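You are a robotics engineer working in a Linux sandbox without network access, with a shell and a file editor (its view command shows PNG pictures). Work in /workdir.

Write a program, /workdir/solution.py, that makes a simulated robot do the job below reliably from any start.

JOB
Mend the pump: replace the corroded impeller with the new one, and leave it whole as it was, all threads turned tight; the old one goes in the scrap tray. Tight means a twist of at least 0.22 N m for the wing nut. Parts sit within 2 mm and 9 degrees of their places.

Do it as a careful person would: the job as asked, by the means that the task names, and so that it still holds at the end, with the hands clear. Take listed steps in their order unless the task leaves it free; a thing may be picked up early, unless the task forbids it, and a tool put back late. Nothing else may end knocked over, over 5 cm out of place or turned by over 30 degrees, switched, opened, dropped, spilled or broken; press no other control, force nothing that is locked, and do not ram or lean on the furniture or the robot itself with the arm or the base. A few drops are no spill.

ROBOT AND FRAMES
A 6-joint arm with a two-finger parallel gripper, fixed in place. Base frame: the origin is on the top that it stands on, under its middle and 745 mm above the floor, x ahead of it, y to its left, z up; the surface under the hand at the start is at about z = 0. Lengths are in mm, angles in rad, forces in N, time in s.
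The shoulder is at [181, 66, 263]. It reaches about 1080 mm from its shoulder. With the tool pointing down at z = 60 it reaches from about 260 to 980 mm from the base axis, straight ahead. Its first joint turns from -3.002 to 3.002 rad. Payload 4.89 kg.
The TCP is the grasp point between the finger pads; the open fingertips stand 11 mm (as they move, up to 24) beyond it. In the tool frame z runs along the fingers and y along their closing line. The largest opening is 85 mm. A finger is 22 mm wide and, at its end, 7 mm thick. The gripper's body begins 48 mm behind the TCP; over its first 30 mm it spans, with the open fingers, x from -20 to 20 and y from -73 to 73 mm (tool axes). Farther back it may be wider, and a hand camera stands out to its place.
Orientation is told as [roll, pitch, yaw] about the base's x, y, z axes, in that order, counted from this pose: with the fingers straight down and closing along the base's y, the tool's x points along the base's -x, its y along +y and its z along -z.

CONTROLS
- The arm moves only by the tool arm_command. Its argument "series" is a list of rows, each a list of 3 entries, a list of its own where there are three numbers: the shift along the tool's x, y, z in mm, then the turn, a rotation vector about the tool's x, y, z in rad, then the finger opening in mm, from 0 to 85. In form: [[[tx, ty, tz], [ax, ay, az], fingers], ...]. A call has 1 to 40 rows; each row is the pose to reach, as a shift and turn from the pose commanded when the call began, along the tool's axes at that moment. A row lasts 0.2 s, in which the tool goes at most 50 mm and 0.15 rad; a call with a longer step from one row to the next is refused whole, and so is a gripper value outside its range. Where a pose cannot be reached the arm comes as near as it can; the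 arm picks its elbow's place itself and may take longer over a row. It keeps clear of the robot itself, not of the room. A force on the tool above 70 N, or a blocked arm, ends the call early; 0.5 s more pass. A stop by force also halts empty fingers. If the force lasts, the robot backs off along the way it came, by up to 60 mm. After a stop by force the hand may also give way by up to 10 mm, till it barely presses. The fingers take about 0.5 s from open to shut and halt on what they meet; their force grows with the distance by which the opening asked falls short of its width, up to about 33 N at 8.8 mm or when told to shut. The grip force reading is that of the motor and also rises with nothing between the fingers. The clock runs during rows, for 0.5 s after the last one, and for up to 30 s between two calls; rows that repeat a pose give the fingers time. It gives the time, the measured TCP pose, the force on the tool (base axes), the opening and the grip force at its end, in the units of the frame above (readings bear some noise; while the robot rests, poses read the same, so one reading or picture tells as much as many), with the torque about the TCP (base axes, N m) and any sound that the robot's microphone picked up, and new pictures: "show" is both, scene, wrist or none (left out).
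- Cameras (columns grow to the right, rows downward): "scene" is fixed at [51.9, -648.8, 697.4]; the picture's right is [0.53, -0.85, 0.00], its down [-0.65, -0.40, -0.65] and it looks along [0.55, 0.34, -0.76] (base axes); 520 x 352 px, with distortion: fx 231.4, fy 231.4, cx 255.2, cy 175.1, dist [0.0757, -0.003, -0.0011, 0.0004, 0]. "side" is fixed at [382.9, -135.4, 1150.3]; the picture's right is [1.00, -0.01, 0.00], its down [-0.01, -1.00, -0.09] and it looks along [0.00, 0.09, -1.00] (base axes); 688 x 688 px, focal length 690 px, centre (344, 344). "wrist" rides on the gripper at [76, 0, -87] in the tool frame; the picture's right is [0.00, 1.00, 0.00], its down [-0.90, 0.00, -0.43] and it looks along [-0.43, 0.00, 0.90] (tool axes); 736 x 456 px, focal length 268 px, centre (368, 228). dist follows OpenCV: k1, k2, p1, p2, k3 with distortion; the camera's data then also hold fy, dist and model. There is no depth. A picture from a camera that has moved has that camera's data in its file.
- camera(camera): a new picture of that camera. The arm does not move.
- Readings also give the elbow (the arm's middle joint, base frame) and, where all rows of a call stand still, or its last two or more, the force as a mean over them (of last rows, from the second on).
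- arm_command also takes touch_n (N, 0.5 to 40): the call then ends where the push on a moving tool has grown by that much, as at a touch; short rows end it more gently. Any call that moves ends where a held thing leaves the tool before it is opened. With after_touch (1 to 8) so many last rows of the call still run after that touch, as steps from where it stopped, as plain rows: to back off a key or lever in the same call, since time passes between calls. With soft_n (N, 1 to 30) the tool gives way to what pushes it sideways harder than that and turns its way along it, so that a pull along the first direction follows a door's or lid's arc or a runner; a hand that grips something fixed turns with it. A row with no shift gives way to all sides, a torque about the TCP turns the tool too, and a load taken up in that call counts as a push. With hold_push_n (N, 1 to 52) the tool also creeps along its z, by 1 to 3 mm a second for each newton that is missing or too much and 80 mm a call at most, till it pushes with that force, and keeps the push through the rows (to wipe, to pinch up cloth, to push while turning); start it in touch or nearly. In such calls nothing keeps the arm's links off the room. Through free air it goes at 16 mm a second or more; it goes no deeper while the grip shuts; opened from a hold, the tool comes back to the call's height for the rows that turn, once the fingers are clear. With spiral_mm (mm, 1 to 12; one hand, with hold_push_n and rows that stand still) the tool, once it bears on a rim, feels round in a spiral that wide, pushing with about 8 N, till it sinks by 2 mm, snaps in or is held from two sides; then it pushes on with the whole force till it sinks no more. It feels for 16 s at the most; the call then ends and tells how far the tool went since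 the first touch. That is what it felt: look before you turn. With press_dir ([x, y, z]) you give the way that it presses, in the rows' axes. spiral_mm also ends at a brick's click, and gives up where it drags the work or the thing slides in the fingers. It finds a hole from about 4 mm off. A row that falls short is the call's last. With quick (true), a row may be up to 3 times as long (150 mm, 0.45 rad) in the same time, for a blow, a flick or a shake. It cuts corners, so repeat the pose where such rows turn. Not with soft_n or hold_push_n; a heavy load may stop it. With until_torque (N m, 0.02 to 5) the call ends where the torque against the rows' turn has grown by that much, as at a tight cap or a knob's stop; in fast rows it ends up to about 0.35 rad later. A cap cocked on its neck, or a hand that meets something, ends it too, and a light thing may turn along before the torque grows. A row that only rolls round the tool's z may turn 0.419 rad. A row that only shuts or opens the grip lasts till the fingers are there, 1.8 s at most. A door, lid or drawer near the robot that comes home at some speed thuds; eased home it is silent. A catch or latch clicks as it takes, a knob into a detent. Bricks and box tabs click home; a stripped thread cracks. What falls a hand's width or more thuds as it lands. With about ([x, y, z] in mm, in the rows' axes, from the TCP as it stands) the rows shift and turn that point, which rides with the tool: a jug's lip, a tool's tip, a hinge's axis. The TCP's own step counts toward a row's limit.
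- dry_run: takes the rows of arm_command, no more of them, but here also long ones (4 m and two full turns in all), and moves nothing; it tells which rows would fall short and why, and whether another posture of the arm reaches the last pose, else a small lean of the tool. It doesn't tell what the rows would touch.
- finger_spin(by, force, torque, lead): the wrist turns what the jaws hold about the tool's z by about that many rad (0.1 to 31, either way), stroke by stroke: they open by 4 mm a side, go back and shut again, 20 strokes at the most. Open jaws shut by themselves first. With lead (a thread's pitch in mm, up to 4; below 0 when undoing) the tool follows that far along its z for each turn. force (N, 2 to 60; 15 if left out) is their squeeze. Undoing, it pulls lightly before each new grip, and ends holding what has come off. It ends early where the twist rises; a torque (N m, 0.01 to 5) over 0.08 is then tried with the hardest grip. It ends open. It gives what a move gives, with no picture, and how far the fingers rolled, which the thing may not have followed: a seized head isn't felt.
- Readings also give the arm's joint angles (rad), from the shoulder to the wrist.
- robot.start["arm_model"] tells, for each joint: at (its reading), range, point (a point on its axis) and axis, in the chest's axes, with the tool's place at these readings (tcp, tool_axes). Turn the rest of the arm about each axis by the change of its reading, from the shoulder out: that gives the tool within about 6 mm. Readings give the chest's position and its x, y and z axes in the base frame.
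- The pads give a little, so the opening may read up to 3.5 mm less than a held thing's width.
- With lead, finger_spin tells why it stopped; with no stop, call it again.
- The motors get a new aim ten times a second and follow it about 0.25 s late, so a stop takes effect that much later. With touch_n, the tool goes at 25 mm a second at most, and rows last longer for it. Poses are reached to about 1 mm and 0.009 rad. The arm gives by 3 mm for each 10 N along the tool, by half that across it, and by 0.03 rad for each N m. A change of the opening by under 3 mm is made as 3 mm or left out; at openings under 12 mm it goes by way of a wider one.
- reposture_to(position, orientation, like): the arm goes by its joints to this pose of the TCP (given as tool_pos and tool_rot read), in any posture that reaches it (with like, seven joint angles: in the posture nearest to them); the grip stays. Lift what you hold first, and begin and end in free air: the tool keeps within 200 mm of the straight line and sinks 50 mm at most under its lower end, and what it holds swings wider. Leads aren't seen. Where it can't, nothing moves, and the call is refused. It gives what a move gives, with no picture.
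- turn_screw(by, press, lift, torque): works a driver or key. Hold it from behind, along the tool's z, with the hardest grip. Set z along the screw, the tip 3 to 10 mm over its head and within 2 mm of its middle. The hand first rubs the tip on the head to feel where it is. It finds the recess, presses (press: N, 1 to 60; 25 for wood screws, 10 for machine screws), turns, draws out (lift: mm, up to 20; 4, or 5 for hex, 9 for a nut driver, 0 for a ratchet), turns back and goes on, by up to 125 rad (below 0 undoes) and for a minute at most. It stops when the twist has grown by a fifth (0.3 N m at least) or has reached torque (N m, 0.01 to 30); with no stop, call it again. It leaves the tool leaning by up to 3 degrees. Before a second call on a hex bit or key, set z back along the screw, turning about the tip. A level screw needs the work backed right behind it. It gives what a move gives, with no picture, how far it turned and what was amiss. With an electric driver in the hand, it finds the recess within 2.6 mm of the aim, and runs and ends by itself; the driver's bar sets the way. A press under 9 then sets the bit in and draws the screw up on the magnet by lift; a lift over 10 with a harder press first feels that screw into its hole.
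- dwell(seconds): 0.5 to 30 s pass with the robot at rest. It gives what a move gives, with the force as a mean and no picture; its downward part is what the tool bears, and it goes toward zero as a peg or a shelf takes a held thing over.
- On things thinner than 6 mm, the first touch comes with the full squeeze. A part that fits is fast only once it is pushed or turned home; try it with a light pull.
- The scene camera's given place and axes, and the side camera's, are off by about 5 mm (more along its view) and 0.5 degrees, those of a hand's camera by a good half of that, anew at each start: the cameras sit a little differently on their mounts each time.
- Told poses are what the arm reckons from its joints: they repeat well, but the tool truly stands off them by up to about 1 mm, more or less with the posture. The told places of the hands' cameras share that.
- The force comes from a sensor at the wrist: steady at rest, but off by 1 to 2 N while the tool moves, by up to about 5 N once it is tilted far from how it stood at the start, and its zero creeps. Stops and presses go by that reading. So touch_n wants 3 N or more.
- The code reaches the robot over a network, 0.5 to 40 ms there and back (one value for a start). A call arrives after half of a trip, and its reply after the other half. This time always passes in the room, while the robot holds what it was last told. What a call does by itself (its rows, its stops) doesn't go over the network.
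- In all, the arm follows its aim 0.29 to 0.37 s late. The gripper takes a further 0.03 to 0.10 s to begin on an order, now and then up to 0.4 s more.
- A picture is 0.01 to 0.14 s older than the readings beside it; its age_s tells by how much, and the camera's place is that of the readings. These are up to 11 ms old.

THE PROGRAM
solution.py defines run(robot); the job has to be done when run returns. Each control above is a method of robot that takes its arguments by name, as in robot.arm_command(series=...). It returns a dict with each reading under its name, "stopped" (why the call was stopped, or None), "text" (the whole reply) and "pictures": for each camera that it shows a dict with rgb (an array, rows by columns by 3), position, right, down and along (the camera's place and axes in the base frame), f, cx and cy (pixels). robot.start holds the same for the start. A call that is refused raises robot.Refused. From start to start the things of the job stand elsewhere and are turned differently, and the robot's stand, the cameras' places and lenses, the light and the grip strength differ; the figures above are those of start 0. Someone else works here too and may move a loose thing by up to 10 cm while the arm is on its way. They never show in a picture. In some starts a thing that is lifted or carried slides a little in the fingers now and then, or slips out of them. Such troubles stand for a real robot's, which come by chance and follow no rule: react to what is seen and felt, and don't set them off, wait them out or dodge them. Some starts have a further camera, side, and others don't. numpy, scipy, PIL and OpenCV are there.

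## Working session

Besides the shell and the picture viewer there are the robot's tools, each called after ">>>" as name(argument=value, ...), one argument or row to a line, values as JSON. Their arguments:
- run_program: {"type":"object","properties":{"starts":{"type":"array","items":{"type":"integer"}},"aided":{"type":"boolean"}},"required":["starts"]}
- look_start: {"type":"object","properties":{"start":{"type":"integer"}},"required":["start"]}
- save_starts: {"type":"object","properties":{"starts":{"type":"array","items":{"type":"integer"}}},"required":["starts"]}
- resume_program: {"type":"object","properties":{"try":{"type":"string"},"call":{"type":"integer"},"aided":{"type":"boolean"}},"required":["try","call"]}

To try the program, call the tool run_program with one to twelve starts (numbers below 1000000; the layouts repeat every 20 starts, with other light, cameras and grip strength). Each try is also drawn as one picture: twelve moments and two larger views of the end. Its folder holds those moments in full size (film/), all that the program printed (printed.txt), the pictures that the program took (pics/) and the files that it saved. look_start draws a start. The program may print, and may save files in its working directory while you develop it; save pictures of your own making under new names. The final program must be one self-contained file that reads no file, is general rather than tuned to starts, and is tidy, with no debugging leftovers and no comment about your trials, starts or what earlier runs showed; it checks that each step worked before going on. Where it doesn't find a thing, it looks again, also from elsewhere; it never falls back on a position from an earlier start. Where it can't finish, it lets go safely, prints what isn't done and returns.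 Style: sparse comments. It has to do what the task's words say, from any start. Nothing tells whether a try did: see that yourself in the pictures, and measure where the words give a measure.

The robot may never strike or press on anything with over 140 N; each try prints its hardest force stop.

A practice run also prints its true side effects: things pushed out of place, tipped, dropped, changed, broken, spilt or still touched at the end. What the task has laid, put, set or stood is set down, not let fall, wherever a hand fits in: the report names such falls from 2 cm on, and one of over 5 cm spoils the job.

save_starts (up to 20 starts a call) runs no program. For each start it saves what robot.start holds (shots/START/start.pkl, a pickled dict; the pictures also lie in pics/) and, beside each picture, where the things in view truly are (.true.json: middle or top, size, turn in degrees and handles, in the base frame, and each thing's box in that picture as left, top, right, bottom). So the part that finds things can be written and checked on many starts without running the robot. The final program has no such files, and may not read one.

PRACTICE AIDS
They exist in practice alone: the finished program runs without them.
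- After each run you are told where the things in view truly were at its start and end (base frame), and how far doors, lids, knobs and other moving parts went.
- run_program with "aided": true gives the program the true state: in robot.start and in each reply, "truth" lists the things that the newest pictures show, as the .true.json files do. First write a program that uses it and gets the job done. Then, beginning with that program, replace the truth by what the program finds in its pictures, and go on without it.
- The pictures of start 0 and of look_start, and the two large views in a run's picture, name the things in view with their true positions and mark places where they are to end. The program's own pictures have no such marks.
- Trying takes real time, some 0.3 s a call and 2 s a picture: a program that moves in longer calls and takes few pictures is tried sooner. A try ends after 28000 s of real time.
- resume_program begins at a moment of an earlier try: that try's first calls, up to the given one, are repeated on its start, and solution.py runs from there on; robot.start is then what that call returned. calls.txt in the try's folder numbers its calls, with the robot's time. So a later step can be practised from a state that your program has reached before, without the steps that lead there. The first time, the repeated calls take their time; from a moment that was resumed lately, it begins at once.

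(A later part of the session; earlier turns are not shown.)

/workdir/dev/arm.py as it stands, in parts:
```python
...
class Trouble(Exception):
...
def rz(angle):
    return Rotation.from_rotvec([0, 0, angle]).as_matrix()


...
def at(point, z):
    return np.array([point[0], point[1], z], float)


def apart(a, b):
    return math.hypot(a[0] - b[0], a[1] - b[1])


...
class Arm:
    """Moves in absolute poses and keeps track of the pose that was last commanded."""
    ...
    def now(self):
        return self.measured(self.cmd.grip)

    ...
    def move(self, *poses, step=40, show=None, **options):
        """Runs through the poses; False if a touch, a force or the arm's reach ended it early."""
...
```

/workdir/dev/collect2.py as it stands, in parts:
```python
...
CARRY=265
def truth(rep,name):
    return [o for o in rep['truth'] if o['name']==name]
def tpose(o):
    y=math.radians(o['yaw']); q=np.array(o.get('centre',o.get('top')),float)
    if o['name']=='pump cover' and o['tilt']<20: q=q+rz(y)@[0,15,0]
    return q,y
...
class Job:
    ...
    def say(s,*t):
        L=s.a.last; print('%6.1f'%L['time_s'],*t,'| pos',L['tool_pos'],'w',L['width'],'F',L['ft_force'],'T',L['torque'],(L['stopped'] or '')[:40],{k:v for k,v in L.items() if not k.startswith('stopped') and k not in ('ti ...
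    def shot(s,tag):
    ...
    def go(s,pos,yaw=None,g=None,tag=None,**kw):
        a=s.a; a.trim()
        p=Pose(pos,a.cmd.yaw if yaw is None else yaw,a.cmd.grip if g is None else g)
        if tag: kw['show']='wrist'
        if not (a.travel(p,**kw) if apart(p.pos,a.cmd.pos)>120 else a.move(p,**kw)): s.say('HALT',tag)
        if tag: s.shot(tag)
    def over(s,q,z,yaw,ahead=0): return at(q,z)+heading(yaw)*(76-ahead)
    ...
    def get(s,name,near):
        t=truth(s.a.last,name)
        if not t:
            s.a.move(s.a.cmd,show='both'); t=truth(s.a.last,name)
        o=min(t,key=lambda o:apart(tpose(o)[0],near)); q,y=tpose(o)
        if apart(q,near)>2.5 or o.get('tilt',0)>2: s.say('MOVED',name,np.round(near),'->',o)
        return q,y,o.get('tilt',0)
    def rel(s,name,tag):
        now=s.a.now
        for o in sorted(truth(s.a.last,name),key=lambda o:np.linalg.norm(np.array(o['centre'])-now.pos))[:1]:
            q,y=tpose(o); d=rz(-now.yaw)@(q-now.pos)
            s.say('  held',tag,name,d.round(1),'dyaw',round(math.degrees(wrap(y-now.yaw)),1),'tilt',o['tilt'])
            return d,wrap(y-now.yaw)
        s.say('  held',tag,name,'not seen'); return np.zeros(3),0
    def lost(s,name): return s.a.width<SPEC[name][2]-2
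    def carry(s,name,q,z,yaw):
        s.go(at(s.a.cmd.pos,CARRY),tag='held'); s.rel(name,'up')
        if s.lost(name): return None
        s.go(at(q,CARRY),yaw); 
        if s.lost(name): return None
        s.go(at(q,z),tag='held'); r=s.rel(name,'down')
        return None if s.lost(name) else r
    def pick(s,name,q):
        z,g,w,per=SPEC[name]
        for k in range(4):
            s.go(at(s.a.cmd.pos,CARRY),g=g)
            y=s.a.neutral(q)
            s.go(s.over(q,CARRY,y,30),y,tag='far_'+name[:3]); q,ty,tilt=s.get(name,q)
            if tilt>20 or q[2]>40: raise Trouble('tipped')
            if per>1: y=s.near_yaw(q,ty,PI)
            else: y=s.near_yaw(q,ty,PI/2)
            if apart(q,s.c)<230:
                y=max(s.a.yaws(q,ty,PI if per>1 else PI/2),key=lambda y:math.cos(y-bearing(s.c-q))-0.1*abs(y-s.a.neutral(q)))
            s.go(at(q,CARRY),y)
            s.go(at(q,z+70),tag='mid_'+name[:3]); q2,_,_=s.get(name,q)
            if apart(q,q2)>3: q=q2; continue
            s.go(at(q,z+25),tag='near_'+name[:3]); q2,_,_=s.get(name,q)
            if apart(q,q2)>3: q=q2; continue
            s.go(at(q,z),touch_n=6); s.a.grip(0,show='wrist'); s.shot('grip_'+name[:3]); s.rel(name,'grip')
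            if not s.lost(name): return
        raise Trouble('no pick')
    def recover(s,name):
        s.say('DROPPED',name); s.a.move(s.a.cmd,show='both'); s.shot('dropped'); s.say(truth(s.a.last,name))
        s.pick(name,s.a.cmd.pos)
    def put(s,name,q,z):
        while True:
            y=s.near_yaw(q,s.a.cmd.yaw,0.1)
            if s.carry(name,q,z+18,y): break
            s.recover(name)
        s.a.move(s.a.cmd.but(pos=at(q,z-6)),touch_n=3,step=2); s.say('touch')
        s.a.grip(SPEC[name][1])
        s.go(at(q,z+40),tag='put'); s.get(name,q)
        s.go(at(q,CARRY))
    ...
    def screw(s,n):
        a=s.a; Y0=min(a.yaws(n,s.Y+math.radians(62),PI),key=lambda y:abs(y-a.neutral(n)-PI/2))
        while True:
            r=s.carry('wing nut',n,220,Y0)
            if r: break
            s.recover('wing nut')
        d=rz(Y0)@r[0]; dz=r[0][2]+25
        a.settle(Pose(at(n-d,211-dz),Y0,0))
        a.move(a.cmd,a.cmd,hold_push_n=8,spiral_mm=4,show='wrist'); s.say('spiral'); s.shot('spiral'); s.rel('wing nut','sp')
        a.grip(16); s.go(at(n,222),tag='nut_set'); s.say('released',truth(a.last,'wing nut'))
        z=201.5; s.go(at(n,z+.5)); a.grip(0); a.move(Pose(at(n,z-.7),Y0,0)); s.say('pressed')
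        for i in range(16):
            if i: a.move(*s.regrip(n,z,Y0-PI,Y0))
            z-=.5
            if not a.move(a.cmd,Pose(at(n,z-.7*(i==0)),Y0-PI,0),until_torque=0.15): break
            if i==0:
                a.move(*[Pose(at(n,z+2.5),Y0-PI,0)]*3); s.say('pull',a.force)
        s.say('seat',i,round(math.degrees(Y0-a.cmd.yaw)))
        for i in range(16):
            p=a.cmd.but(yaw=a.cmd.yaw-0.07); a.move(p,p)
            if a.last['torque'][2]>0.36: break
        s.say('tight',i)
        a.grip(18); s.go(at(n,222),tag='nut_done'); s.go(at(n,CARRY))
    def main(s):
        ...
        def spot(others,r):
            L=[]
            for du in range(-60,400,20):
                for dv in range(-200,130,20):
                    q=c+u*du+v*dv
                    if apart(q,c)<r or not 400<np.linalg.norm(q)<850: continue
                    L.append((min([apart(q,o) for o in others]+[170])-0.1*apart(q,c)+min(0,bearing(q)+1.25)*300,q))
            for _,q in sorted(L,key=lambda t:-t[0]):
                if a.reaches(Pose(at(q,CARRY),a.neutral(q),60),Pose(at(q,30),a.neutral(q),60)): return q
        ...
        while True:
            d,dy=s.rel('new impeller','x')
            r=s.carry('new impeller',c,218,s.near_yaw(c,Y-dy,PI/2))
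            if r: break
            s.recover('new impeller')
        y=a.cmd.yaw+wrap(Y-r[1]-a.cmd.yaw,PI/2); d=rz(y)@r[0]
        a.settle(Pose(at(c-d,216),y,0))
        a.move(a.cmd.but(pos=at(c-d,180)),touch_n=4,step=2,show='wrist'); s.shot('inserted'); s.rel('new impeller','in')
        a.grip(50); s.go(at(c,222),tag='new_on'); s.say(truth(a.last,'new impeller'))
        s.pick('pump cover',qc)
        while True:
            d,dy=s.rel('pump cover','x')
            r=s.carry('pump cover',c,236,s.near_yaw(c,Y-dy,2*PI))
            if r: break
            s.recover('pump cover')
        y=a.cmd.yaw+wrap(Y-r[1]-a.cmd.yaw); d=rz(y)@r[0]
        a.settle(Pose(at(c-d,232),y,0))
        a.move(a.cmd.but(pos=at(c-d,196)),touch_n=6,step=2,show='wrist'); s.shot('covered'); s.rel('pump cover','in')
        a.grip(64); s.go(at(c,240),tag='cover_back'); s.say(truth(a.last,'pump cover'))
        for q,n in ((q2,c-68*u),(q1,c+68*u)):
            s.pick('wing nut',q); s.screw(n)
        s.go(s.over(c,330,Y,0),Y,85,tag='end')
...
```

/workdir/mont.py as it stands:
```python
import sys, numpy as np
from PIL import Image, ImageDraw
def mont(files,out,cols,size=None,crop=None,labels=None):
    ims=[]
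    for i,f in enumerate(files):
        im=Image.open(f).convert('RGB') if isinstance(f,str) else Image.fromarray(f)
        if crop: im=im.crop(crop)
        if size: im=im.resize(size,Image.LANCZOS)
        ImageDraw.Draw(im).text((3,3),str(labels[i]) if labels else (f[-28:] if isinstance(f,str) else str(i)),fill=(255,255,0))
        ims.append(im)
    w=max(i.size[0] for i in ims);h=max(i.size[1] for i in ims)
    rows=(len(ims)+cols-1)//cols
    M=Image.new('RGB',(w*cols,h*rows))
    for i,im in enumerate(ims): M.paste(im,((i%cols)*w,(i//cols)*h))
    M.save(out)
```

>>> run_program(
  starts=[16,15,3,5,8,10],
  aided=true,
)

```text
start 16: the program ran to its end; ended at 312 s after 116 calls; force stops 0; side effects: none; picture: runs/016_start16/film.png
truly, at the start (base frame, mm): new impeller middle [166.0, -649.0, 13.0], turned -151.0 degrees; pump cover middle [147.0, -450.0, 176.0], turned -90.0 degrees; wing nut middle [162.0, -382.0, 171.0], turned -90.0 degrees; wing nut middle [162.0, -518.0, 171.0], turned -90.0 degrees; corroded impeller middle [162.0, -450.0, 165.0], turned -90.0 degrees; scrap tray inside top [265.0, -775.0, 4.0], turned -90.0 degrees
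truly, at the end (base frame, mm): new impeller middle [162.0, -450.0, 165.0], turned 0.0 degrees; pump cover middle [269.0, -653.0, 41.0], turned -85.0 degrees; wing nut middle [3.0, -592.0, 11.0], turned -108.0 degrees; wing nut middle [102.0, -831.0, 11.0], turned -95.0 degrees; corroded impeller middle [264.0, -775.0, 17.0], turned -84.0 degrees; scrap tray inside top [265.0, -775.0, 4.0], turned -90.0 degrees; scrap tray middle [265.0, -775.0, 14.0], turned -90.0 degrees; bearing grease tin middle [555.0, -980.0, 55.0], turned -101.0 degrees
 pos [162.2, -449.8, 263.8] w 40.0 F [0.3, -0.1, -4.8] T [0.01, 0.02, -0.02]  
 246.2   held down pump cover [  2.   -0.1 -28.5] dyaw -0.6 tilt 9 | pos [282.8, -649.7, 72.5] w 40.0 F [-0.2, 0.3, -4.5] T [-0.02, -0.05, -0.01]  
 247.8 touch | pos [282.7, -649.5, 70.1] w 40.0 F [-0.5, 0.2, -2.3] T [-0.04, -0.07, -0.03] stopped in row 4: the force on the tool  
 250.0 MOVED pump cover [ 282. -650.    0.] -> {'name': 'pump cover', 'centre': [269.0, -653.0, 41.0], 'size': [160.0, 122.0, 52.0], 'yaw': -85.0, 'tilt': 11, 'foot_top_z': [-1.0, 83.0]} | pos [281.7, -650.3, 94.1] w 64.4 F [-0.2, 0.3, 0.1] T [-0.06, -0.02, -0.02]  
 257.8   held grip corroded impeller [  0.2  -0.6 -22.1] dyaw 0.0 tilt 0 | pos [162.6, -449.8, 187.1] w 24.1 F [-0.4, 0.5, 0.7] T [-0.04, 0.04, -0.01]  
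 264.6   held up corroded impeller [  0.3   0.1 -22.6] dyaw 0.0 tilt 1 | pos [264.9, -830.7, 265.6] w 24.1 F [0.2, -0.1, -1.3] T [0.02, 0.05, -0.01]  
 267.7   held down corroded impeller [  0.4  -0.4 -23.1] dyaw 0.2 tilt 0 | pos [264.4, -774.6, 58.1] w 24.1 F [-0.1, 0.2, -1.6] T [-0.03, 0.0, -0.01]  
 270.8 touch | pos [264.1, -774.7, 39.2] w 24.1 F [0.1, 0.2, 0.9] T [-0.04, 0.04, 0.0] stopped in row 12: the force on the tool 
 292.3   held grip new impeller [  0.6   0.4 -22.6] dyaw 89.9 tilt 0 | pos [165.6, -649.3, 35.6] w 24.1 F [-0.6, 0.2, 1.3] T [-0.02, -0.01, -0.01]  
 292.3   held x new impeller [  0.6   0.4 -22.6] dyaw 89.9 tilt 0 | pos [165.6, -649.3, 35.6] w 24.1 F [-0.6, 0.2, 1.3] T [-0.02, -0.01, -0.01]  
 294.4   held up new impeller [ -0.5  -0.3 -23.2] dyaw 89.9 tilt 0 | pos [165.5, -648.7, 265.2] w 24.1 F [-0.5, -0.1, -1.6] T [0.01, -0.06, -0.03]  
 300.1   held down new impeller [  0.8  -0.2 -22.5] dyaw 90.3 tilt 0 | pos [162.2, -450.2, 217.5] w 24.1 F [-0.2, -0.3, -0.9] T [0.04, -0.01, 0.0]  
 305.2   held in new impeller [  0.2  -0.3 -22.5] dyaw 90.3 tilt 0 | pos [162.3, -449.8, 187.5] w 24.1 F [-0.2, 0.1, 0.3] T [-0.01, 0.0, 0.0] stopped in row 17: the force on the tool 
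 307.7 [{'name': 'new impeller', 'centre': [162.0, -450.0, 165.0], 'size': [62.0, 62.0, 25.0], 'yaw': 0.0, 'tilt': 0, 'foot_top_z': [152.0, 177.0]}] | pos [162.4, -448.9, 221.8] w 50.1 F [-0.1, 0.0, 0.2] T [0.01, 0.0, -0.02]  
 312.0 MOVED pump cover [ 282. -650.    0.] -> {'name': 'pump cover', 'centre': [269.0, -653.0, 41.0], 'size': [160.0, 122.0, 52.0], 'yaw': -85.0, 'tilt': 11, 'foot_top_z': [-1.0, 83.0]} | pos [287.0, -696.3, 265.2] w 64.1 F [-0.2, 0.3, 0.3] T [-0.04, -0.02, -0.01]  
TROUBLE tipped

start 15: the program ran to its end; ended at 620 s after 246 calls; force stops 0; side effects: none; picture: runs/016_start15/film.png
truly, at the start (base frame, mm): new impeller middle [126.0, -619.0, 13.0], turned -114.0 degrees; pump cover middle [197.0, -500.0, 176.0], turned -90.0 degrees; wing nut middle [212.0, -432.0, 171.0], turned -90.0 degrees; wing nut middle [212.0, -568.0, 171.0], turned -90.0 degrees; corroded impeller middle [212.0, -500.0, 165.0], turned -90.0 degrees; scrap tray inside top [274.0, -667.0, 4.0], turned 7.0 degrees
truly, at the end (base frame, mm): new impeller middle [212.0, -500.0, 165.0], turned 90.0 degrees; pump cover middle [197.0, -501.0, 176.0], turned -90.0 degrees; wing nut middle [212.0, -432.0, 171.0], turned -86.0 degrees; wing nut middle [212.0, -568.0, 171.0], turned -55.0 degrees; corroded impeller middle [274.0, -667.0, 17.0], turned -84.0 degrees; scrap tray inside top [274.0, -667.0, 4.0], turned 7.0 degrees; scrap tray middle [274.0, -667.0, 14.0], turned 7.0 degrees
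rst touch': [-0.2, 0.2, -0.1]}
 369.9 released [{'name': 'wing nut', 'centre': [212.0, -432.0, 177.0], 'size': [34.0, 15.0, 22.0], 'yaw': -28.0, 'tilt': 0, 'foot_top_z': [166.0, 188.0]}, {'name': 'wing nut', 'centre': [333.0, -780.0, 11.0], 'size': [34.0, 15.0, 22.0], 'yaw': -79.0, 'tilt': 0, 'foot_top_z': [0.0, 22.0]}] | pos [211.5, -431.8, 222.5] w 16.0 F [-0.2, 0.2, -0.3] T [-0.02, -0.02, 0.0]  
 373.4 pressed | pos [211.7, -432.0, 202.0] w 4.0 F [-0.4, 0.4, 3.1] T [-0.02, -0.01, 0.0]  
 377.3 pull [-0.47 -0.71 -5.  ] | pos [211.6, -432.1, 201.9] w 4.0 F [-0.5, -0.1, -6.0] T [-0.13, -0.03, -0.02]  
 468.2 seat 12 49 | pos [211.8, -431.9, 195.6] w 4.0 F [0.4, 1.1, 0.7] T [-0.24, 0.02, -0.23] stopped in row 5: the torque grew by the 
 471.5 tight 2 | pos [211.8, -431.9, 195.6] w 4.4 F [-0.7, 0.7, 0.4] T [-0.05, -0.05, 0.39]  
 487.1   held grip wing nut [  0.7   1.  -25. ] dyaw -0.1 tilt 0 | pos [332.9, -779.5, 36.0] w 4.0 F [0.4, 0.8, -0.1] T [-0.11, 0.06, 0.0]  
 489.3   held up wing nut [  1.    0.  -25.1] dyaw -0.1 tilt 0 | pos [332.8, -780.0, 265.1] w 4.0 F [-0.1, 0.5, -0.4] T [-0.06, 0.0, -0.01]  
 492.8   held down wing nut [  0.8   0.6 -25.5] dyaw 0.0 tilt 0 | pos [212.0, -568.1, 220.5] w 4.0 F [-0.2, 0.3, 0.2] T [-0.04, 0.01, 0.01]  
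 499.5 spiral | pos [211.0, -567.7, 201.9] w 4.0 F [1.3, -1.1, 1.5] T [-0.09, 0.07, -0.02] stopped in row 2: it sank and bears agai {'the tool went since the first touch': [-0.1, 0.2, -0.1]}
 499.5   held sp wing nut [  1.    0.2 -24.9] dyaw 0.0 tilt 0 | pos [211.0, -567.7, 201.9] w 4.0 F [1.3, -1.1, 1.5] T [-0.09, 0.07, -0.02] stopped in row 2: it sank and bears agai {'the tool went since the first touch': [-0.1, 0.2, -0.1]}
 502.2 released [{'name': 'wing nut', 'centre': [212.0, -432.0, 171.0], 'size': [34.0, 15.0, 22.0], 'yaw': -86.0, 'tilt': 0, 'foot_top_z': [160.0, 182.0]}, {'name': 'wing nut', 'centre': [212.0, -568.0, 177.0], 'size': [34.0, 15.0, 22.0], 'yaw': -28.0, 'tilt': 0, 'foot_top_z': [166.0, 188.0]}] | pos [211.9, -568.1, 222.5] w 16.0 F [-0.2, 1.0, -0.5] T [-0.15, 0.0, -0.02]  
 505.8 pressed | pos [212.0, -568.0, 201.8] w 4.0 F [0.5, 1.0, 3.2] T [-0.08, 0.14, 0.0]  
 509.6 pull [-2.63  0.66 -3.73] | pos [211.3, -567.6, 201.2] w 4.0 F [-2.5, 0.4, -4.2] T [0.03, 0.12, 0.04]  
 594.7 seat 11 149 | pos [211.4, -568.0, 195.7] w 4.0 F [0.2, 0.8, 0.7] T [-0.03, 0.13, -0.11] stopped in row 9: the torque grew by the 
 611.5 tight 14 | pos [211.5, -567.8, 195.7] w 4.4 F [0.5, -0.5, 0.7] T [-0.26, 0.0, 0.42]

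start 3: the program ran to its end; ended at 616 s after 252 calls; force stops 0; side effects: none; picture: runs/016_start3/film.png
truly, at the start (base frame, mm): new impeller middle [410.0, -390.0, 13.0], turned -150.0 degrees; pump cover middle [245.0, -320.0, 176.0], turned -45.0 degrees; wing nut middle [208.0, -262.0, 171.0], turned -45.0 degrees; wing nut middle [304.0, -358.0, 171.0], turned -45.0 degrees; corroded impeller middle [256.0, -310.0, 165.0], turned -45.0 degrees; scrap tray inside top [559.0, -467.0, 4.0], turned -45.0 degrees; pump leaflet middle [280.0, 164.0, 133.0], turned -39.0 degrees
truly, at the end (base frame, mm): new impeller middle [256.0, -310.0, 165.0], turned -45.0 degrees; pump cover middle [245.0, -320.0, 176.0], turned -45.0 degrees; wing nut middle [208.0, -262.0, 171.0], turned -43.0 degrees; wing nut middle [304.0, -358.0, 171.0], turned 2.0 degrees; corroded impeller middle [559.0, -468.0, 17.0], turned -57.0 degrees; scrap tray inside top [559.0, -467.0, 4.0], turned -45.0 degrees; scrap tray middle [559.0, -467.0, 14.0], turned -45.0 degrees
rst touch': [0.0, 0.3, 0.0]}
 374.3 released [{'name': 'wing nut', 'centre': [208.0, -262.0, 177.0], 'size': [34.0, 15.0, 22.0], 'yaw': 17.0, 'tilt': 0, 'foot_top_z': [166.0, 188.0]}, {'name': 'wing nut', 'centre': [370.0, -565.0, 11.0], 'size': [34.0, 15.0, 22.0], 'yaw': -75.0, 'tilt': 0, 'foot_top_z': [0.0, 22.0]}] | pos [207.8, -261.2, 222.0] w 15.8 F [-0.2, 0.1, 0.1] T [0.01, 0.0, -0.02]  
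 377.7 pressed | pos [207.8, -261.5, 202.4] w 4.0 F [-1.5, 1.6, 4.4] T [-0.12, -0.19, 0.02]  
 381.3 pull [-0.32 -0.74 -4.75] | pos [207.7, -261.5, 201.9] w 4.0 F [-0.5, -0.5, -5.7] T [-0.1, -0.02, 0.05]  
 470.6 seat 12 42 | pos [208.0, -261.5, 195.2] w 4.0 F [-0.4, 0.3, 0.5] T [-0.04, 0.0, -0.19] stopped in row 5: the torque grew by the 
 475.8 tight 4 | pos [208.0, -261.4, 195.2] w 4.3 F [-1.3, 1.6, 1.0] T [-0.17, -0.25, 0.37]  
 490.6   held grip wing nut [ -0.2  -0.3 -25.2] dyaw -0.3 tilt 1 | pos [369.3, -565.1, 36.2] w 4.0 F [-1.4, -0.2, 0.8] T [0.04, -0.14, 0.01]  
 492.8   held up wing nut [ -0.9   0.  -25.1] dyaw -0.3 tilt 1 | pos [369.2, -564.9, 265.1] w 4.0 F [-0.9, 0.3, -0.3] T [-0.04, -0.1, -0.02]  
 497.1   held down wing nut [ -1.   -0.3 -25.1] dyaw 0.4 tilt 1 | pos [304.9, -358.4, 220.1] w 4.0 F [-0.8, 0.0, 0.6] T [0.0, -0.06, 0.02]  
 505.2 spiral | pos [304.4, -357.4, 202.4] w 4.0 F [-0.2, 1.4, 1.0] T [-0.11, -0.14, 0.02] stopped in row 2: it sank and bears agai {'the tool went since the first touch': [-0.1, 0.0, -0.1]}
 505.2   held sp wing nut [ -0.6  -0.5 -25.4] dyaw -0.1 tilt 0 | pos [304.4, -357.4, 202.4] w 4.0 F [-0.2, 1.4, 1.0] T [-0.11, -0.14, 0.02] stopped in row 2: it sank and bears agai {'the tool went since the first touch': [-0.1, 0.0, -0.1]}
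 507.8 released [{'name': 'wing nut', 'centre': [208.0, -262.0, 171.0], 'size': [34.0, 15.0, 22.0], 'yaw': -43.0, 'tilt': 0, 'foot_top_z': [160.0, 182.0]}, {'name': 'wing nut', 'centre': [304.0, -358.0, 177.0], 'size': [34.0, 15.0, 22.0], 'yaw': 17.0, 'tilt': 0, 'foot_top_z': [166.0, 188.0]}] | pos [304.3, -358.3, 221.9] w 15.8 F [-0.1, 0.0, 0.8] T [0.0, 0.03, -0.04]  
 511.1 pressed | pos [304.3, -357.4, 202.0] w 4.0 F [-1.8, 1.5, 3.3] T [0.06, -0.12, 0.01]  
 514.8 pull [ 0.12 -0.19 -4.93] | pos [303.8, -357.6, 201.5] w 4.0 F [0.0, 0.4, -5.8] T [-0.17, 0.0, -0.03]  
 596.7 seat 11 153 | pos [304.1, -357.6, 195.3] w 4.0 F [-2.0, 0.9, 0.9] T [-0.03, -0.16, -0.14] stopped in row 9: the torque grew by the 
 608.1 tight 10 | pos [304.1, -357.7, 195.2] w 4.3 F [-0.2, 0.5, 0.9] T [-0.11, -0.28, 0.38]

start 5: the program ran to its end; ended at 237 s after 58 calls; force stops 0; side effects: none; picture: runs/016_start5/film.png
truly, at the start (base frame, mm): new impeller middle [675.0, -307.0, 13.0], turned -150.0 degrees; pump cover middle [422.0, -356.0, 176.0], turned -45.0 degrees; wing nut middle [385.0, -297.0, 171.0], turned -45.0 degrees; wing nut middle [481.0, -393.0, 171.0], turned -45.0 degrees; corroded impeller middle [433.0, -345.0, 165.0], turned -45.0 degrees; scrap tray inside top [643.0, -502.0, 4.0], turned 25.0 degrees
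truly, at the end (base frame, mm): new impeller middle [675.0, -307.0, 13.0], turned -150.0 degrees; pump cover middle [422.0, -356.0, 176.0], turned -45.0 degrees; wing nut middle [397.0, -215.0, 6.0], turned -57.0 degrees; wing nut middle [250.0, -445.0, 11.0], turned -81.0 degrees; corroded impeller middle [433.0, -345.0, 165.0], turned -45.0 degrees; scrap tray inside top [643.0, -502.0, 4.0], turned 25.0 degrees; scrap tray middle [643.0, -502.0, 14.0], turned 25.0 degrees; pump leaflet middle [413.0, 54.0, 133.0], turned -24.0 degrees
  23.2 spots [ 376.43145751 -571.27416998    0.        ] [ 249.15223689 -443.99494937    0.        ] [ 531.99494937 -641.9848481     0.        ] | pos [421.6, -356.0, 250.2] w 85.2 F [0.1, -0.7, -0.1] T [0.11, 0.02, -0.01]  
 119.4 off 11 | pos [480.1, -393.6, 204.5] w 4.0 F [-2.7, -0.1, -1.7] T [-0.05, 0.12, -0.01]  
 120.5   held up wing nut [  1.6  -0.9 -24.8] dyaw 0.4 tilt 0 | pos [482.2, -392.1, 264.8] w 4.0 F [-0.2, 0.1, -0.4] T [-0.01, -0.03, -0.01]  
 126.5   held down wing nut [  1.6   0.5 -24.6] dyaw 0.0 tilt 0 | pos [249.3, -443.5, 54.6] w 4.0 F [0.3, 0.1, 0.2] T [-0.01, 0.04, 0.0]  
 129.7 touch | pos [249.5, -443.6, 35.9] w 4.0 F [0.1, -0.4, 0.2] T [0.04, 0.01, 0.0] stopped in row 12: the force on the tool 
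 229.6 off 11 | pos [384.5, -297.2, 205.0] w 4.0 F [-2.4, -0.9, -1.3] T [0.06, 0.2, 0.0]  
 230.7 HALT held | pos [385.7, -297.3, 265.4] w 0.0 F [0.2, -0.4, -0.4] T [0.06, 0.02, 0.0] stopped in row 2: the held thing left th 
 230.7   held up wing nut [  41.5   61.8 -253.4] dyaw -93.8 tilt 168 | pos [385.7, -297.3, 265.4] w 0.0 F [0.2, -0.4, -0.4] T [0.06, 0.02, 0.0] stopped in row 2: the held thing left th 
 230.7 DROPPED wing nut | pos [385.7, -297.3, 265.4] w 0.0 F [0.2, -0.4, -0.4] T [0.06, 0.02, 0.0] stopped in row 2: the held thing left th 
 231.8 [{'name': 'wing nut', 'centre': [397.0, -215.0, 6.0], 'size': [34.0, 15.0, 22.0], 'yaw': -57.0, 'tilt': 115, 'foot_top_z': [-5.0, 18.0]}, {'name': 'wing nut', 'centre': [250.0, -445.0, 11.0], 'size': [34.0, 15.0, 22.0], 'yaw': -81.0, 'tilt': 0, 'foot_top_z': [0.0, 22.0]}] | pos [385.7, -297.4, 265.4] w 0.0 F [0.0, -0.6, -0.2] T [0.09, -0.01, -0.01]  
 236.9 MOVED wing nut [ 386. -297.  265.] -> {'name': 'wing nut', 'centre': [397.0, -215.0, 6.0], 'size': [34.0, 15.0, 22.0], 'yaw': -57.0, 'tilt': 115, 'foot_top_z': [-5.0, 18.0]} | pos [408.7, -337.4, 265.4] w 24.1 F [-0.2, -0.2, -0.3] T [0.03, -0.02, 0.0]  
TROUBLE tipped

start 8: the program ran to its end; ended at 628 s after 251 calls; force stops 0; side effects: none; picture: runs/016_start8/film.png
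truly, at the start (base frame, mm): new impeller middle [353.0, -374.0, 13.0], turned -135.0 degrees; pump cover middle [245.0, -250.0, 176.0], turned -45.0 degrees; wing nut middle [208.0, -191.0, 171.0], turned -45.0 degrees; wing nut middle [304.0, -287.0, 171.0], turned -45.0 degrees; corroded impeller middle [256.0, -239.0, 165.0], turned -45.0 degrees; scrap tray inside top [559.0, -396.0, 4.0], turned -45.0 degrees
truly, at the end (base frame, mm): new impeller middle [256.0, -239.0, 165.0], turned -135.0 degrees; pump cover middle [245.0, -250.0, 176.0], turned -45.0 degrees; wing nut middle [208.0, -191.0, 171.0], turned -47.0 degrees; wing nut middle [304.0, -287.0, 171.0], turned 3.0 degrees; corroded impeller middle [560.0, -396.0, 17.0], turned -51.0 degrees; scrap tray inside top [559.0, -396.0, 4.0], turned -45.0 degrees; scrap tray middle [559.0, -396.0, 14.0], turned -45.0 degrees
rst touch': [0.0, 0.1, -0.2]}
 371.4 released [{'name': 'wing nut', 'centre': [208.0, -191.0, 177.0], 'size': [34.0, 15.0, 22.0], 'yaw': 17.0, 'tilt': 0, 'foot_top_z': [166.0, 188.0]}, {'name': 'wing nut', 'centre': [370.0, -549.0, 11.0], 'size': [34.0, 15.0, 22.0], 'yaw': -72.0, 'tilt': 0, 'foot_top_z': [0.0, 22.0]}] | pos [208.3, -190.8, 221.7] w 16.1 F [-0.5, -0.4, -0.7] T [0.06, -0.09, -0.02]  
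 375.1 pressed | pos [208.3, -190.9, 202.1] w 3.8 F [-0.4, 0.2, 3.2] T [0.09, -0.04, -0.04]  
 379.1 pull [-3.07 -2.77 -5.37] | pos [207.4, -191.2, 201.6] w 3.8 F [-3.2, -2.7, -6.0] T [0.01, 0.0, 0.03]  
 471.9 seat 12 39 | pos [207.9, -191.2, 195.3] w 3.8 F [-0.5, -0.3, 1.1] T [-0.03, -0.13, -0.19] stopped in row 4: the torque grew by the 
 479.9 tight 6 | pos [207.9, -191.2, 195.3] w 4.5 F [-0.6, 0.1, 0.8] T [-0.04, -0.1, 0.46]  
 495.9   held grip wing nut [  0.3   0.9 -25.1] dyaw 0.2 tilt 1 | pos [370.1, -549.0, 36.1] w 3.8 F [-0.2, -0.1, 0.3] T [-0.01, -0.03, -0.01]  
 498.1   held up wing nut [  0.1   0.8 -25.1] dyaw 0.2 tilt 1 | pos [370.2, -549.1, 265.1] w 3.8 F [-0.4, 0.1, 0.3] T [-0.01, -0.05, -0.03]  
 502.7   held down wing nut [  0.8   0.1 -24.7] dyaw 0.4 tilt 1 | pos [304.3, -287.3, 219.7] w 3.8 F [-0.3, -0.4, 0.1] T [0.02, -0.06, 0.0]  
 509.9 spiral | pos [303.1, -287.6, 201.9] w 3.8 F [1.0, -0.9, 0.9] T [0.03, -0.17, 0.0] stopped in row 2: it sank and bears agai {'the tool went since the first touch': [-0.1, 0.0, -0.1]}
 509.9   held sp wing nut [  1.    0.3 -24.9] dyaw -0.1 tilt 0 | pos [303.1, -287.6, 201.9] w 3.8 F [1.0, -0.9, 0.9] T [0.03, -0.17, 0.0] stopped in row 2: it sank and bears agai {'the tool went since the first touch': [-0.1, 0.0, -0.1]}
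 512.6 released [{'name': 'wing nut', 'centre': [208.0, -191.0, 171.0], 'size': [34.0, 15.0, 22.0], 'yaw': -47.0, 'tilt': 0, 'foot_top_z': [160.0, 182.0]}, {'name': 'wing nut', 'centre': [304.0, -287.0, 177.0], 'size': [34.0, 15.0, 22.0], 'yaw': 17.0, 'tilt': 0, 'foot_top_z': [166.0, 188.0]}] | pos [304.2, -287.2, 222.1] w 16.1 F [-0.4, 0.1, 0.0] T [-0.04, -0.07, -0.02]  
 516.3 pressed | pos [304.1, -287.3, 201.8] w 3.8 F [-0.6, 0.0, 3.4] T [-0.02, -0.09, 0.01]  
 520.2 pull [ 0.68 -1.38 -4.98] | pos [303.8, -287.5, 201.6] w 3.8 F [0.5, -1.2, -5.8] T [0.0, 0.0, -0.03]  
 605.1 seat 11 144 | pos [304.0, -287.5, 195.7] w 3.8 F [0.1, -0.5, 0.8] T [0.05, 0.02, -0.15] stopped in row 9: the torque grew by the 
 619.9 tight 12 | pos [304.1, -287.5, 195.6] w 4.5 F [0.2, -1.0, 0.3] T [0.02, 0.0, 0.45]

start 10: the program ran to its end; ended at 225 s after 59 calls; force stops 0; side effects: none; picture: runs/016_start10/film.png
truly, at the start (base frame, mm): new impeller middle [408.0, -413.0, 13.0], turned -56.0 degrees; pump cover middle [281.0, -285.0, 176.0], turned -45.0 degrees; wing nut middle [243.0, -226.0, 171.0], turned -45.0 degrees; wing nut middle [339.0, -322.0, 171.0], turned -45.0 degrees; corroded impeller middle [291.0, -274.0, 165.0], turned -45.0 degrees; scrap tray inside top [566.0, -359.0, 4.0], turned 90.0 degrees
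truly, at the end (base frame, mm): new impeller middle [408.0, -413.0, 13.0], turned -56.0 degrees; pump cover middle [281.0, -285.0, 176.0], turned -45.0 degrees; wing nut middle [437.0, -130.0, 7.0], turned -60.0 degrees; wing nut middle [405.0, -585.0, 11.0], turned -69.0 degrees; corroded impeller middle [291.0, -274.0, 165.0], turned -45.0 degrees; scrap tray inside top [566.0, -359.0, 4.0], turned 90.0 degrees; scrap tray middle [566.0, -359.0, 14.0], turned 90.0 degrees; pump leaflet middle [315.0, 127.0, 133.0], turned -27.0 degrees
  22.7 spots [ 234.43145751 -500.27416998    0.        ] [ 404.13708499 -585.12698372    0.        ] [ 121.29437252 -387.13708499    0.        ] | pos [279.9, -285.4, 249.7] w 85.2 F [0.0, -0.3, -0.1] T [0.03, 0.01, 0.02]  
 111.7 off 11 | pos [338.9, -322.1, 204.5] w 4.0 F [0.3, 0.0, -0.4] T [0.0, 0.06, 0.0]  
 112.8   held up wing nut [  0.1  -0.1 -24.9] dyaw 0.2 tilt 0 | pos [338.9, -321.9, 264.9] w 4.0 F [0.2, -0.2, -0.4] T [0.04, 0.04, 0.01]  
 118.0   held down wing nut [  0.1   0.4 -24.7] dyaw -0.2 tilt 0 | pos [404.6, -585.1, 53.7] w 4.0 F [0.4, -0.3, 0.0] T [0.04, 0.06, 0.01]  
 121.1 touch | pos [404.2, -585.3, 36.1] w 4.0 F [0.3, -0.5, 0.8] T [0.05, 0.05, 0.01] stopped in row 11: the force on the tool 
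 218.3 off 11 | pos [243.1, -226.4, 204.3] w 4.0 F [0.2, 0.0, -0.3] T [0.02, 0.04, 0.0]  
 219.3   held up wing nut [ 10.2  -5.6 -93.2] dyaw -1.7 tilt 86 | pos [242.9, -226.6, 265.2] w 0.0 F [0.1, 0.1, -0.7] T [-0.01, 0.03, 0.0]  
 219.3 DROPPED wing nut | pos [242.9, -226.6, 265.2] w 0.0 F [0.1, 0.1, -0.7] T [-0.01, 0.03, 0.0]  
 219.9 [{'name': 'wing nut', 'centre': [379.0, -134.0, 17.0], 'size': [34.0, 15.0, 22.0], 'yaw': 154.0, 'tilt': 81, 'foot_top_z': [-2.0, 36.0]}, {'name': 'wing nut', 'centre': [405.0, -585.0, 11.0], 'size': [34.0, 15.0, 22.0], 'yaw': -69.0, 'tilt': 0, 'foot_top_z': [0.0, 22.0]}] | pos [243.0, -226.7, 265.1] w 0.0 F [0.3, -0.1, -0.8] T [0.01, 0.05, 0.0] stopped in row 1: the held thing left th {'heard': 'thud'}
 224.7 MOVED wing nut [ 243. -227.  265.] -> {'name': 'wing nut', 'centre': [437.0, -130.0, 7.0], 'size': [34.0, 15.0, 22.0], 'yaw': -60.0, 'tilt': 90, 'foot_top_z': [-5.0, 20.0]} | pos [252.5, -271.8, 265.0] w 24.0 F [0.3, 0.2, -0.2] T [-0.02, 0.07, 0.0]  
TROUBLE tipped
```

```bash
cd /workdir && ls runs/016_start10 runs/016_start5 | head -70 | tr '\n' ' '; python3 -c "
from mont import mont
import glob
fs=sorted(glob.glob('runs/016_start10/d*.png'))[-4:]+sorted(glob.glob('runs/016_start5/d*.png'))[-4:]
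mont(fs,'v/a.png',2)
"
```

```text
runs/016_start10: calls.txt d000_over.json d000_over.png d001_over.json d001_over.png d002_over.json d002_over.png d003_cal.json d003_cal.png d004_cal.json d004_cal.png d005_cal.json d005_cal.png d006_cal.json d006_cal.png d007_cal.json d007_cal.png d008_nut_on.json d008_nut_on.png d009_held.json d009_held.png d010_held.json d010_held.png d011_put.json d011_put.png d012_nut_on.json d012_nut_on.png d013_held.json d013_held.png d014_dropped.json d014_dropped.png d015_far_win.json d015_far_win.png film film.png pics printed.txt solution.py  runs/016_start5: calls.txt d000_over.json d000_over.png d001_over.json d001_over.png d002_over.json d002_over.png d003_cal.json d003_cal.png d004_cal.json d004_cal.png d005_cal.json d005_cal.png d006_cal.json d006_cal.png d007_cal.json d007_cal.png d008_nut_on.json d008_nut_on.png d009_held.json d009_held.png d010_held.json d010_held.png d011_put.json d011_put.png d012_nut_on.json d012_nut_on.png d013_held.json d013_held.png 
```

View /workdir/v/a.png

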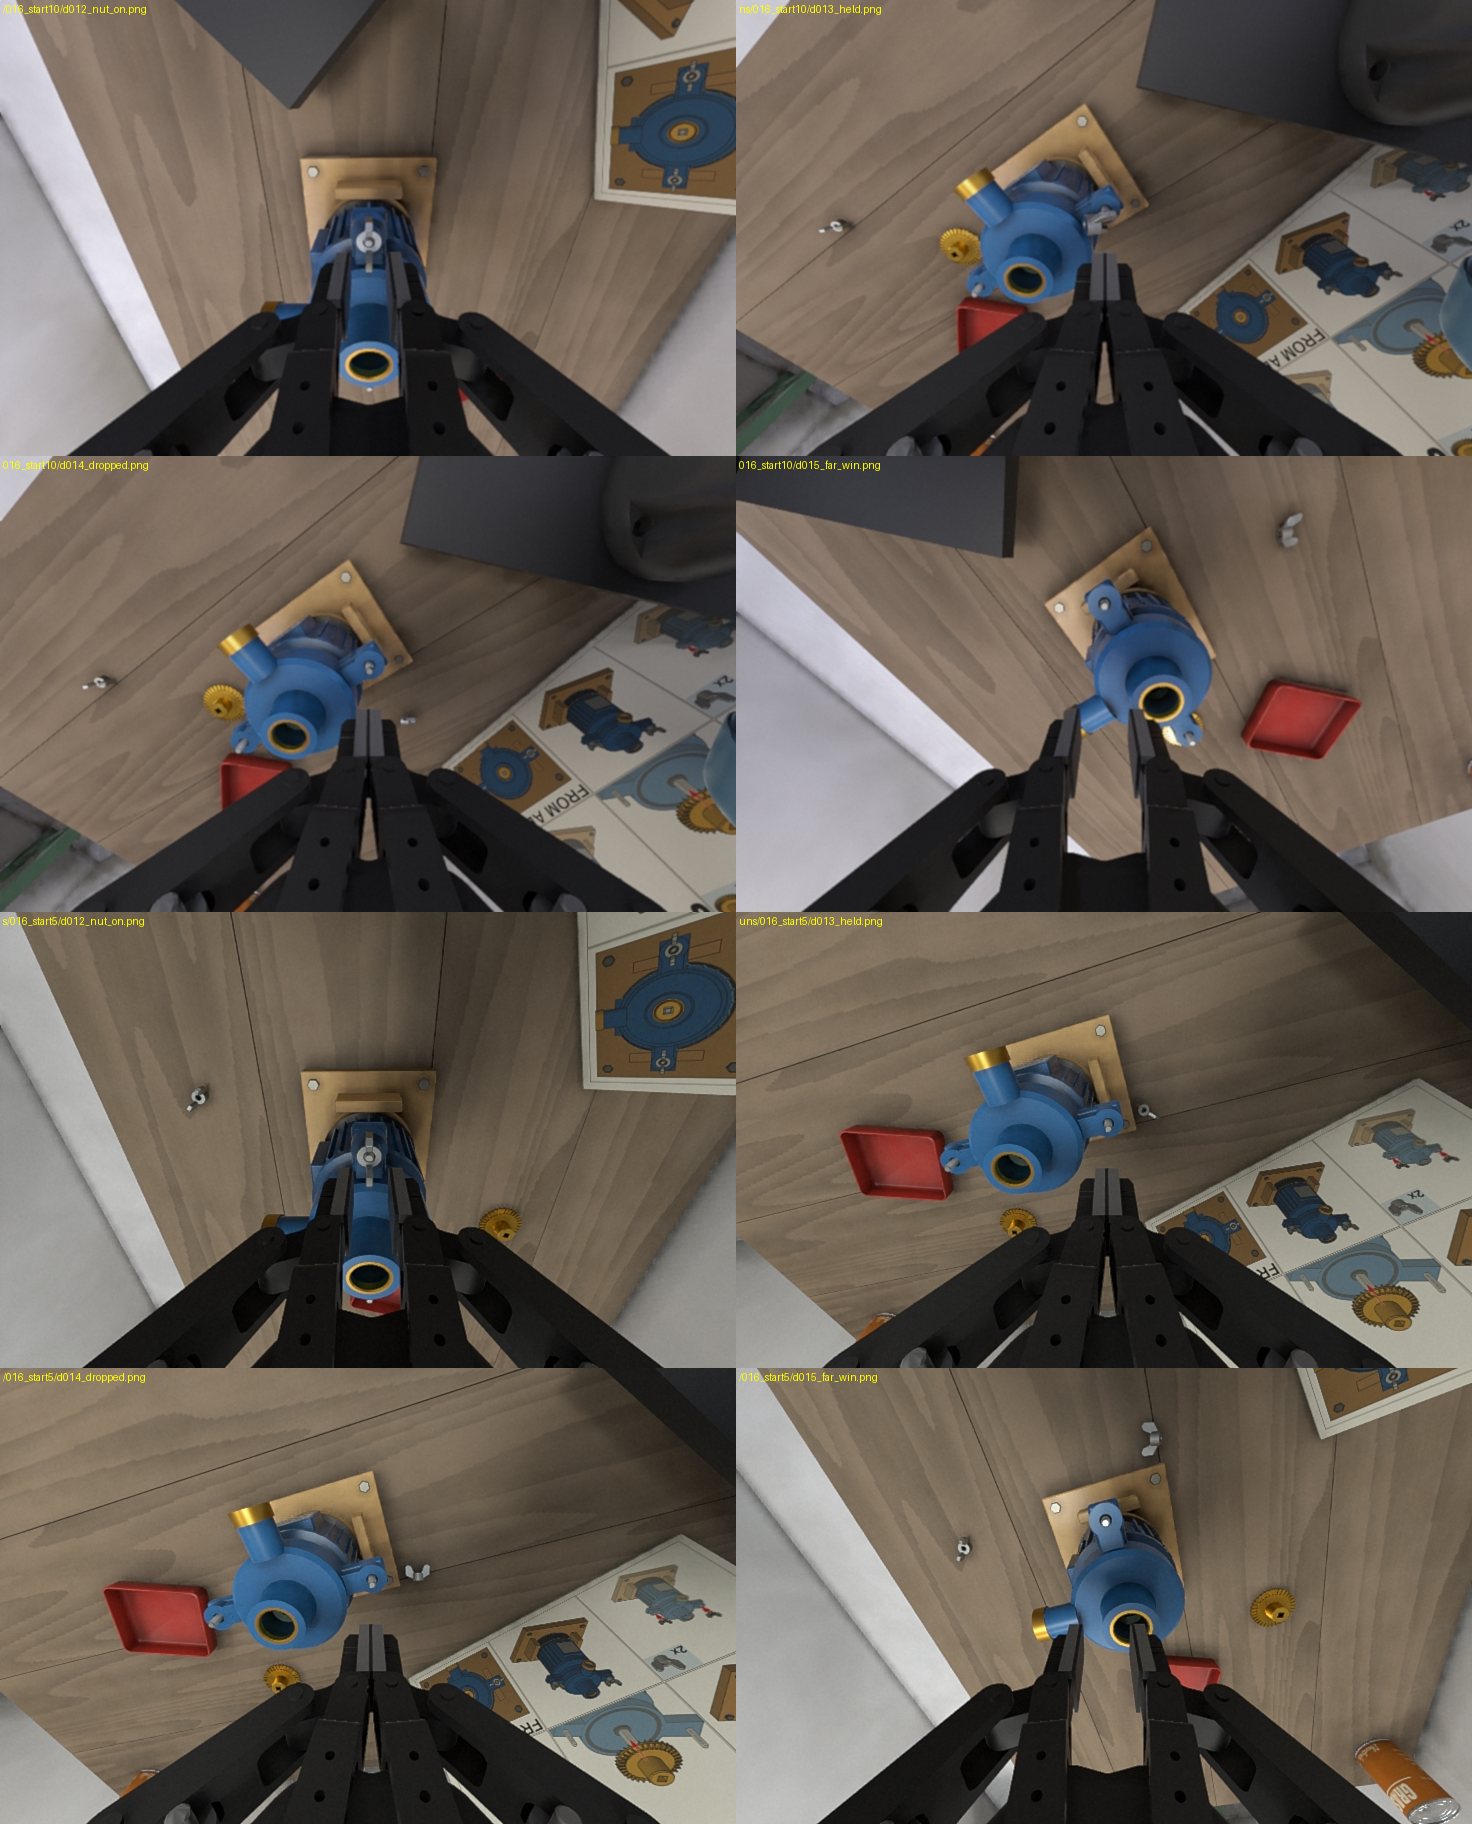

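```bash
cd /workdir
python3 - <<'EOF'
s=open('dev/collect2.py').read()
old=s[s.index("    def carry(s,name,q,z,yaw):"):s.index("    def pick(s,name,q):")]
new='''    def carry(s,name,q,z,yaw):
        p=s.a.cmd.pos; d=at(q-p,0); t=np.clip((s.c-p)@d/max(d@d,1),0,1); gap=apart(p+t*d,s.c)
        h={'wing nut':218 if gap>62 else 245,'pump cover':238}.get(name,220)
        s.go(at(p,h)); s.rel(name,'up')
        if s.lost(name) or s.a.halted: return None
        s.go(at(q,h),yaw)
        if s.lost(name) or s.a.halted: return None
        s.go(at(q,z),tag='held'); r=s.rel(name,'down')
        return None if s.lost(name) else r
'''
s=s.replace(old,new)
s=s.replace("""            if tilt>20 or q[2]>40: raise Trouble('tipped')""","""            if tilt>20 or q[2]>40:
                z0=q[2]+60 if apart(q,s.c)>190 else 235
                for dy in (0,1.5,-1.5):
                    s.go(at(q,CARRY),y+dy,85); s.go(s.over(q,z0,y+dy,70 if apart(q,s.c)>190 else 20),tag='tipped'); s.go(at(q,CARRY))
                s.say('TIPPED',truth(s.a.last,name))
                raise Trouble('tipped')""")
s=s.replace("""        s.say('DROPPED',name); s.a.move(s.a.cmd,show='both')""","""        s.say('DROPPED',name); s.a.robot.dwell(seconds=1.5); s.a.move(s.a.cmd,show='both')""")
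s=s.replace("+[170])-0.1*apart(q,c)","+[190])-0.3*apart(q,c)")
s=s.replace("""        for o in sorted(truth(s.a.last,name),key=lambda o:np.linalg.norm(np.array(o['centre'])-now.pos))[:1]:
            q,y=tpose(o); d=rz(-now.yaw)@(q-now.pos)
            s.say(""","""        for o in sorted(truth(s.a.last,name),key=lambda o:np.linalg.norm(np.array(o['centre'])-now.pos))[:1]:
            q,y=tpose(o); d=rz(-now.yaw)@(q-now.pos)
            odd=np.linalg.norm(d-[0,0,{'wing nut':-24.8,'pump cover':-28}.get(name,-22.5)])>2.2 or o['tilt']>2
            if odd: s.say(""")
s=s.replace("s.say('touch')","pass").replace("s.say('spiral'); ","").replace("; s.say('released',truth(a.last,'wing nut'))","").replace("; s.say('pressed')","").replace("; s.say(truth(a.last,'new impeller'))","").replace("; s.say(truth(a.last,'pump cover'))","")
s=s.replace("'| pos',L['tool_pos'],'w',L['width'],'F',L['ft_force'],'T',L['torque'],","'| pos',L['tool_pos'],'w',L['width'],")
open('dev/collect2.py','w').write(s)
EOF
cat dev/arm.py dev/collect2.py > solution.py
```

```text
(no output)
```

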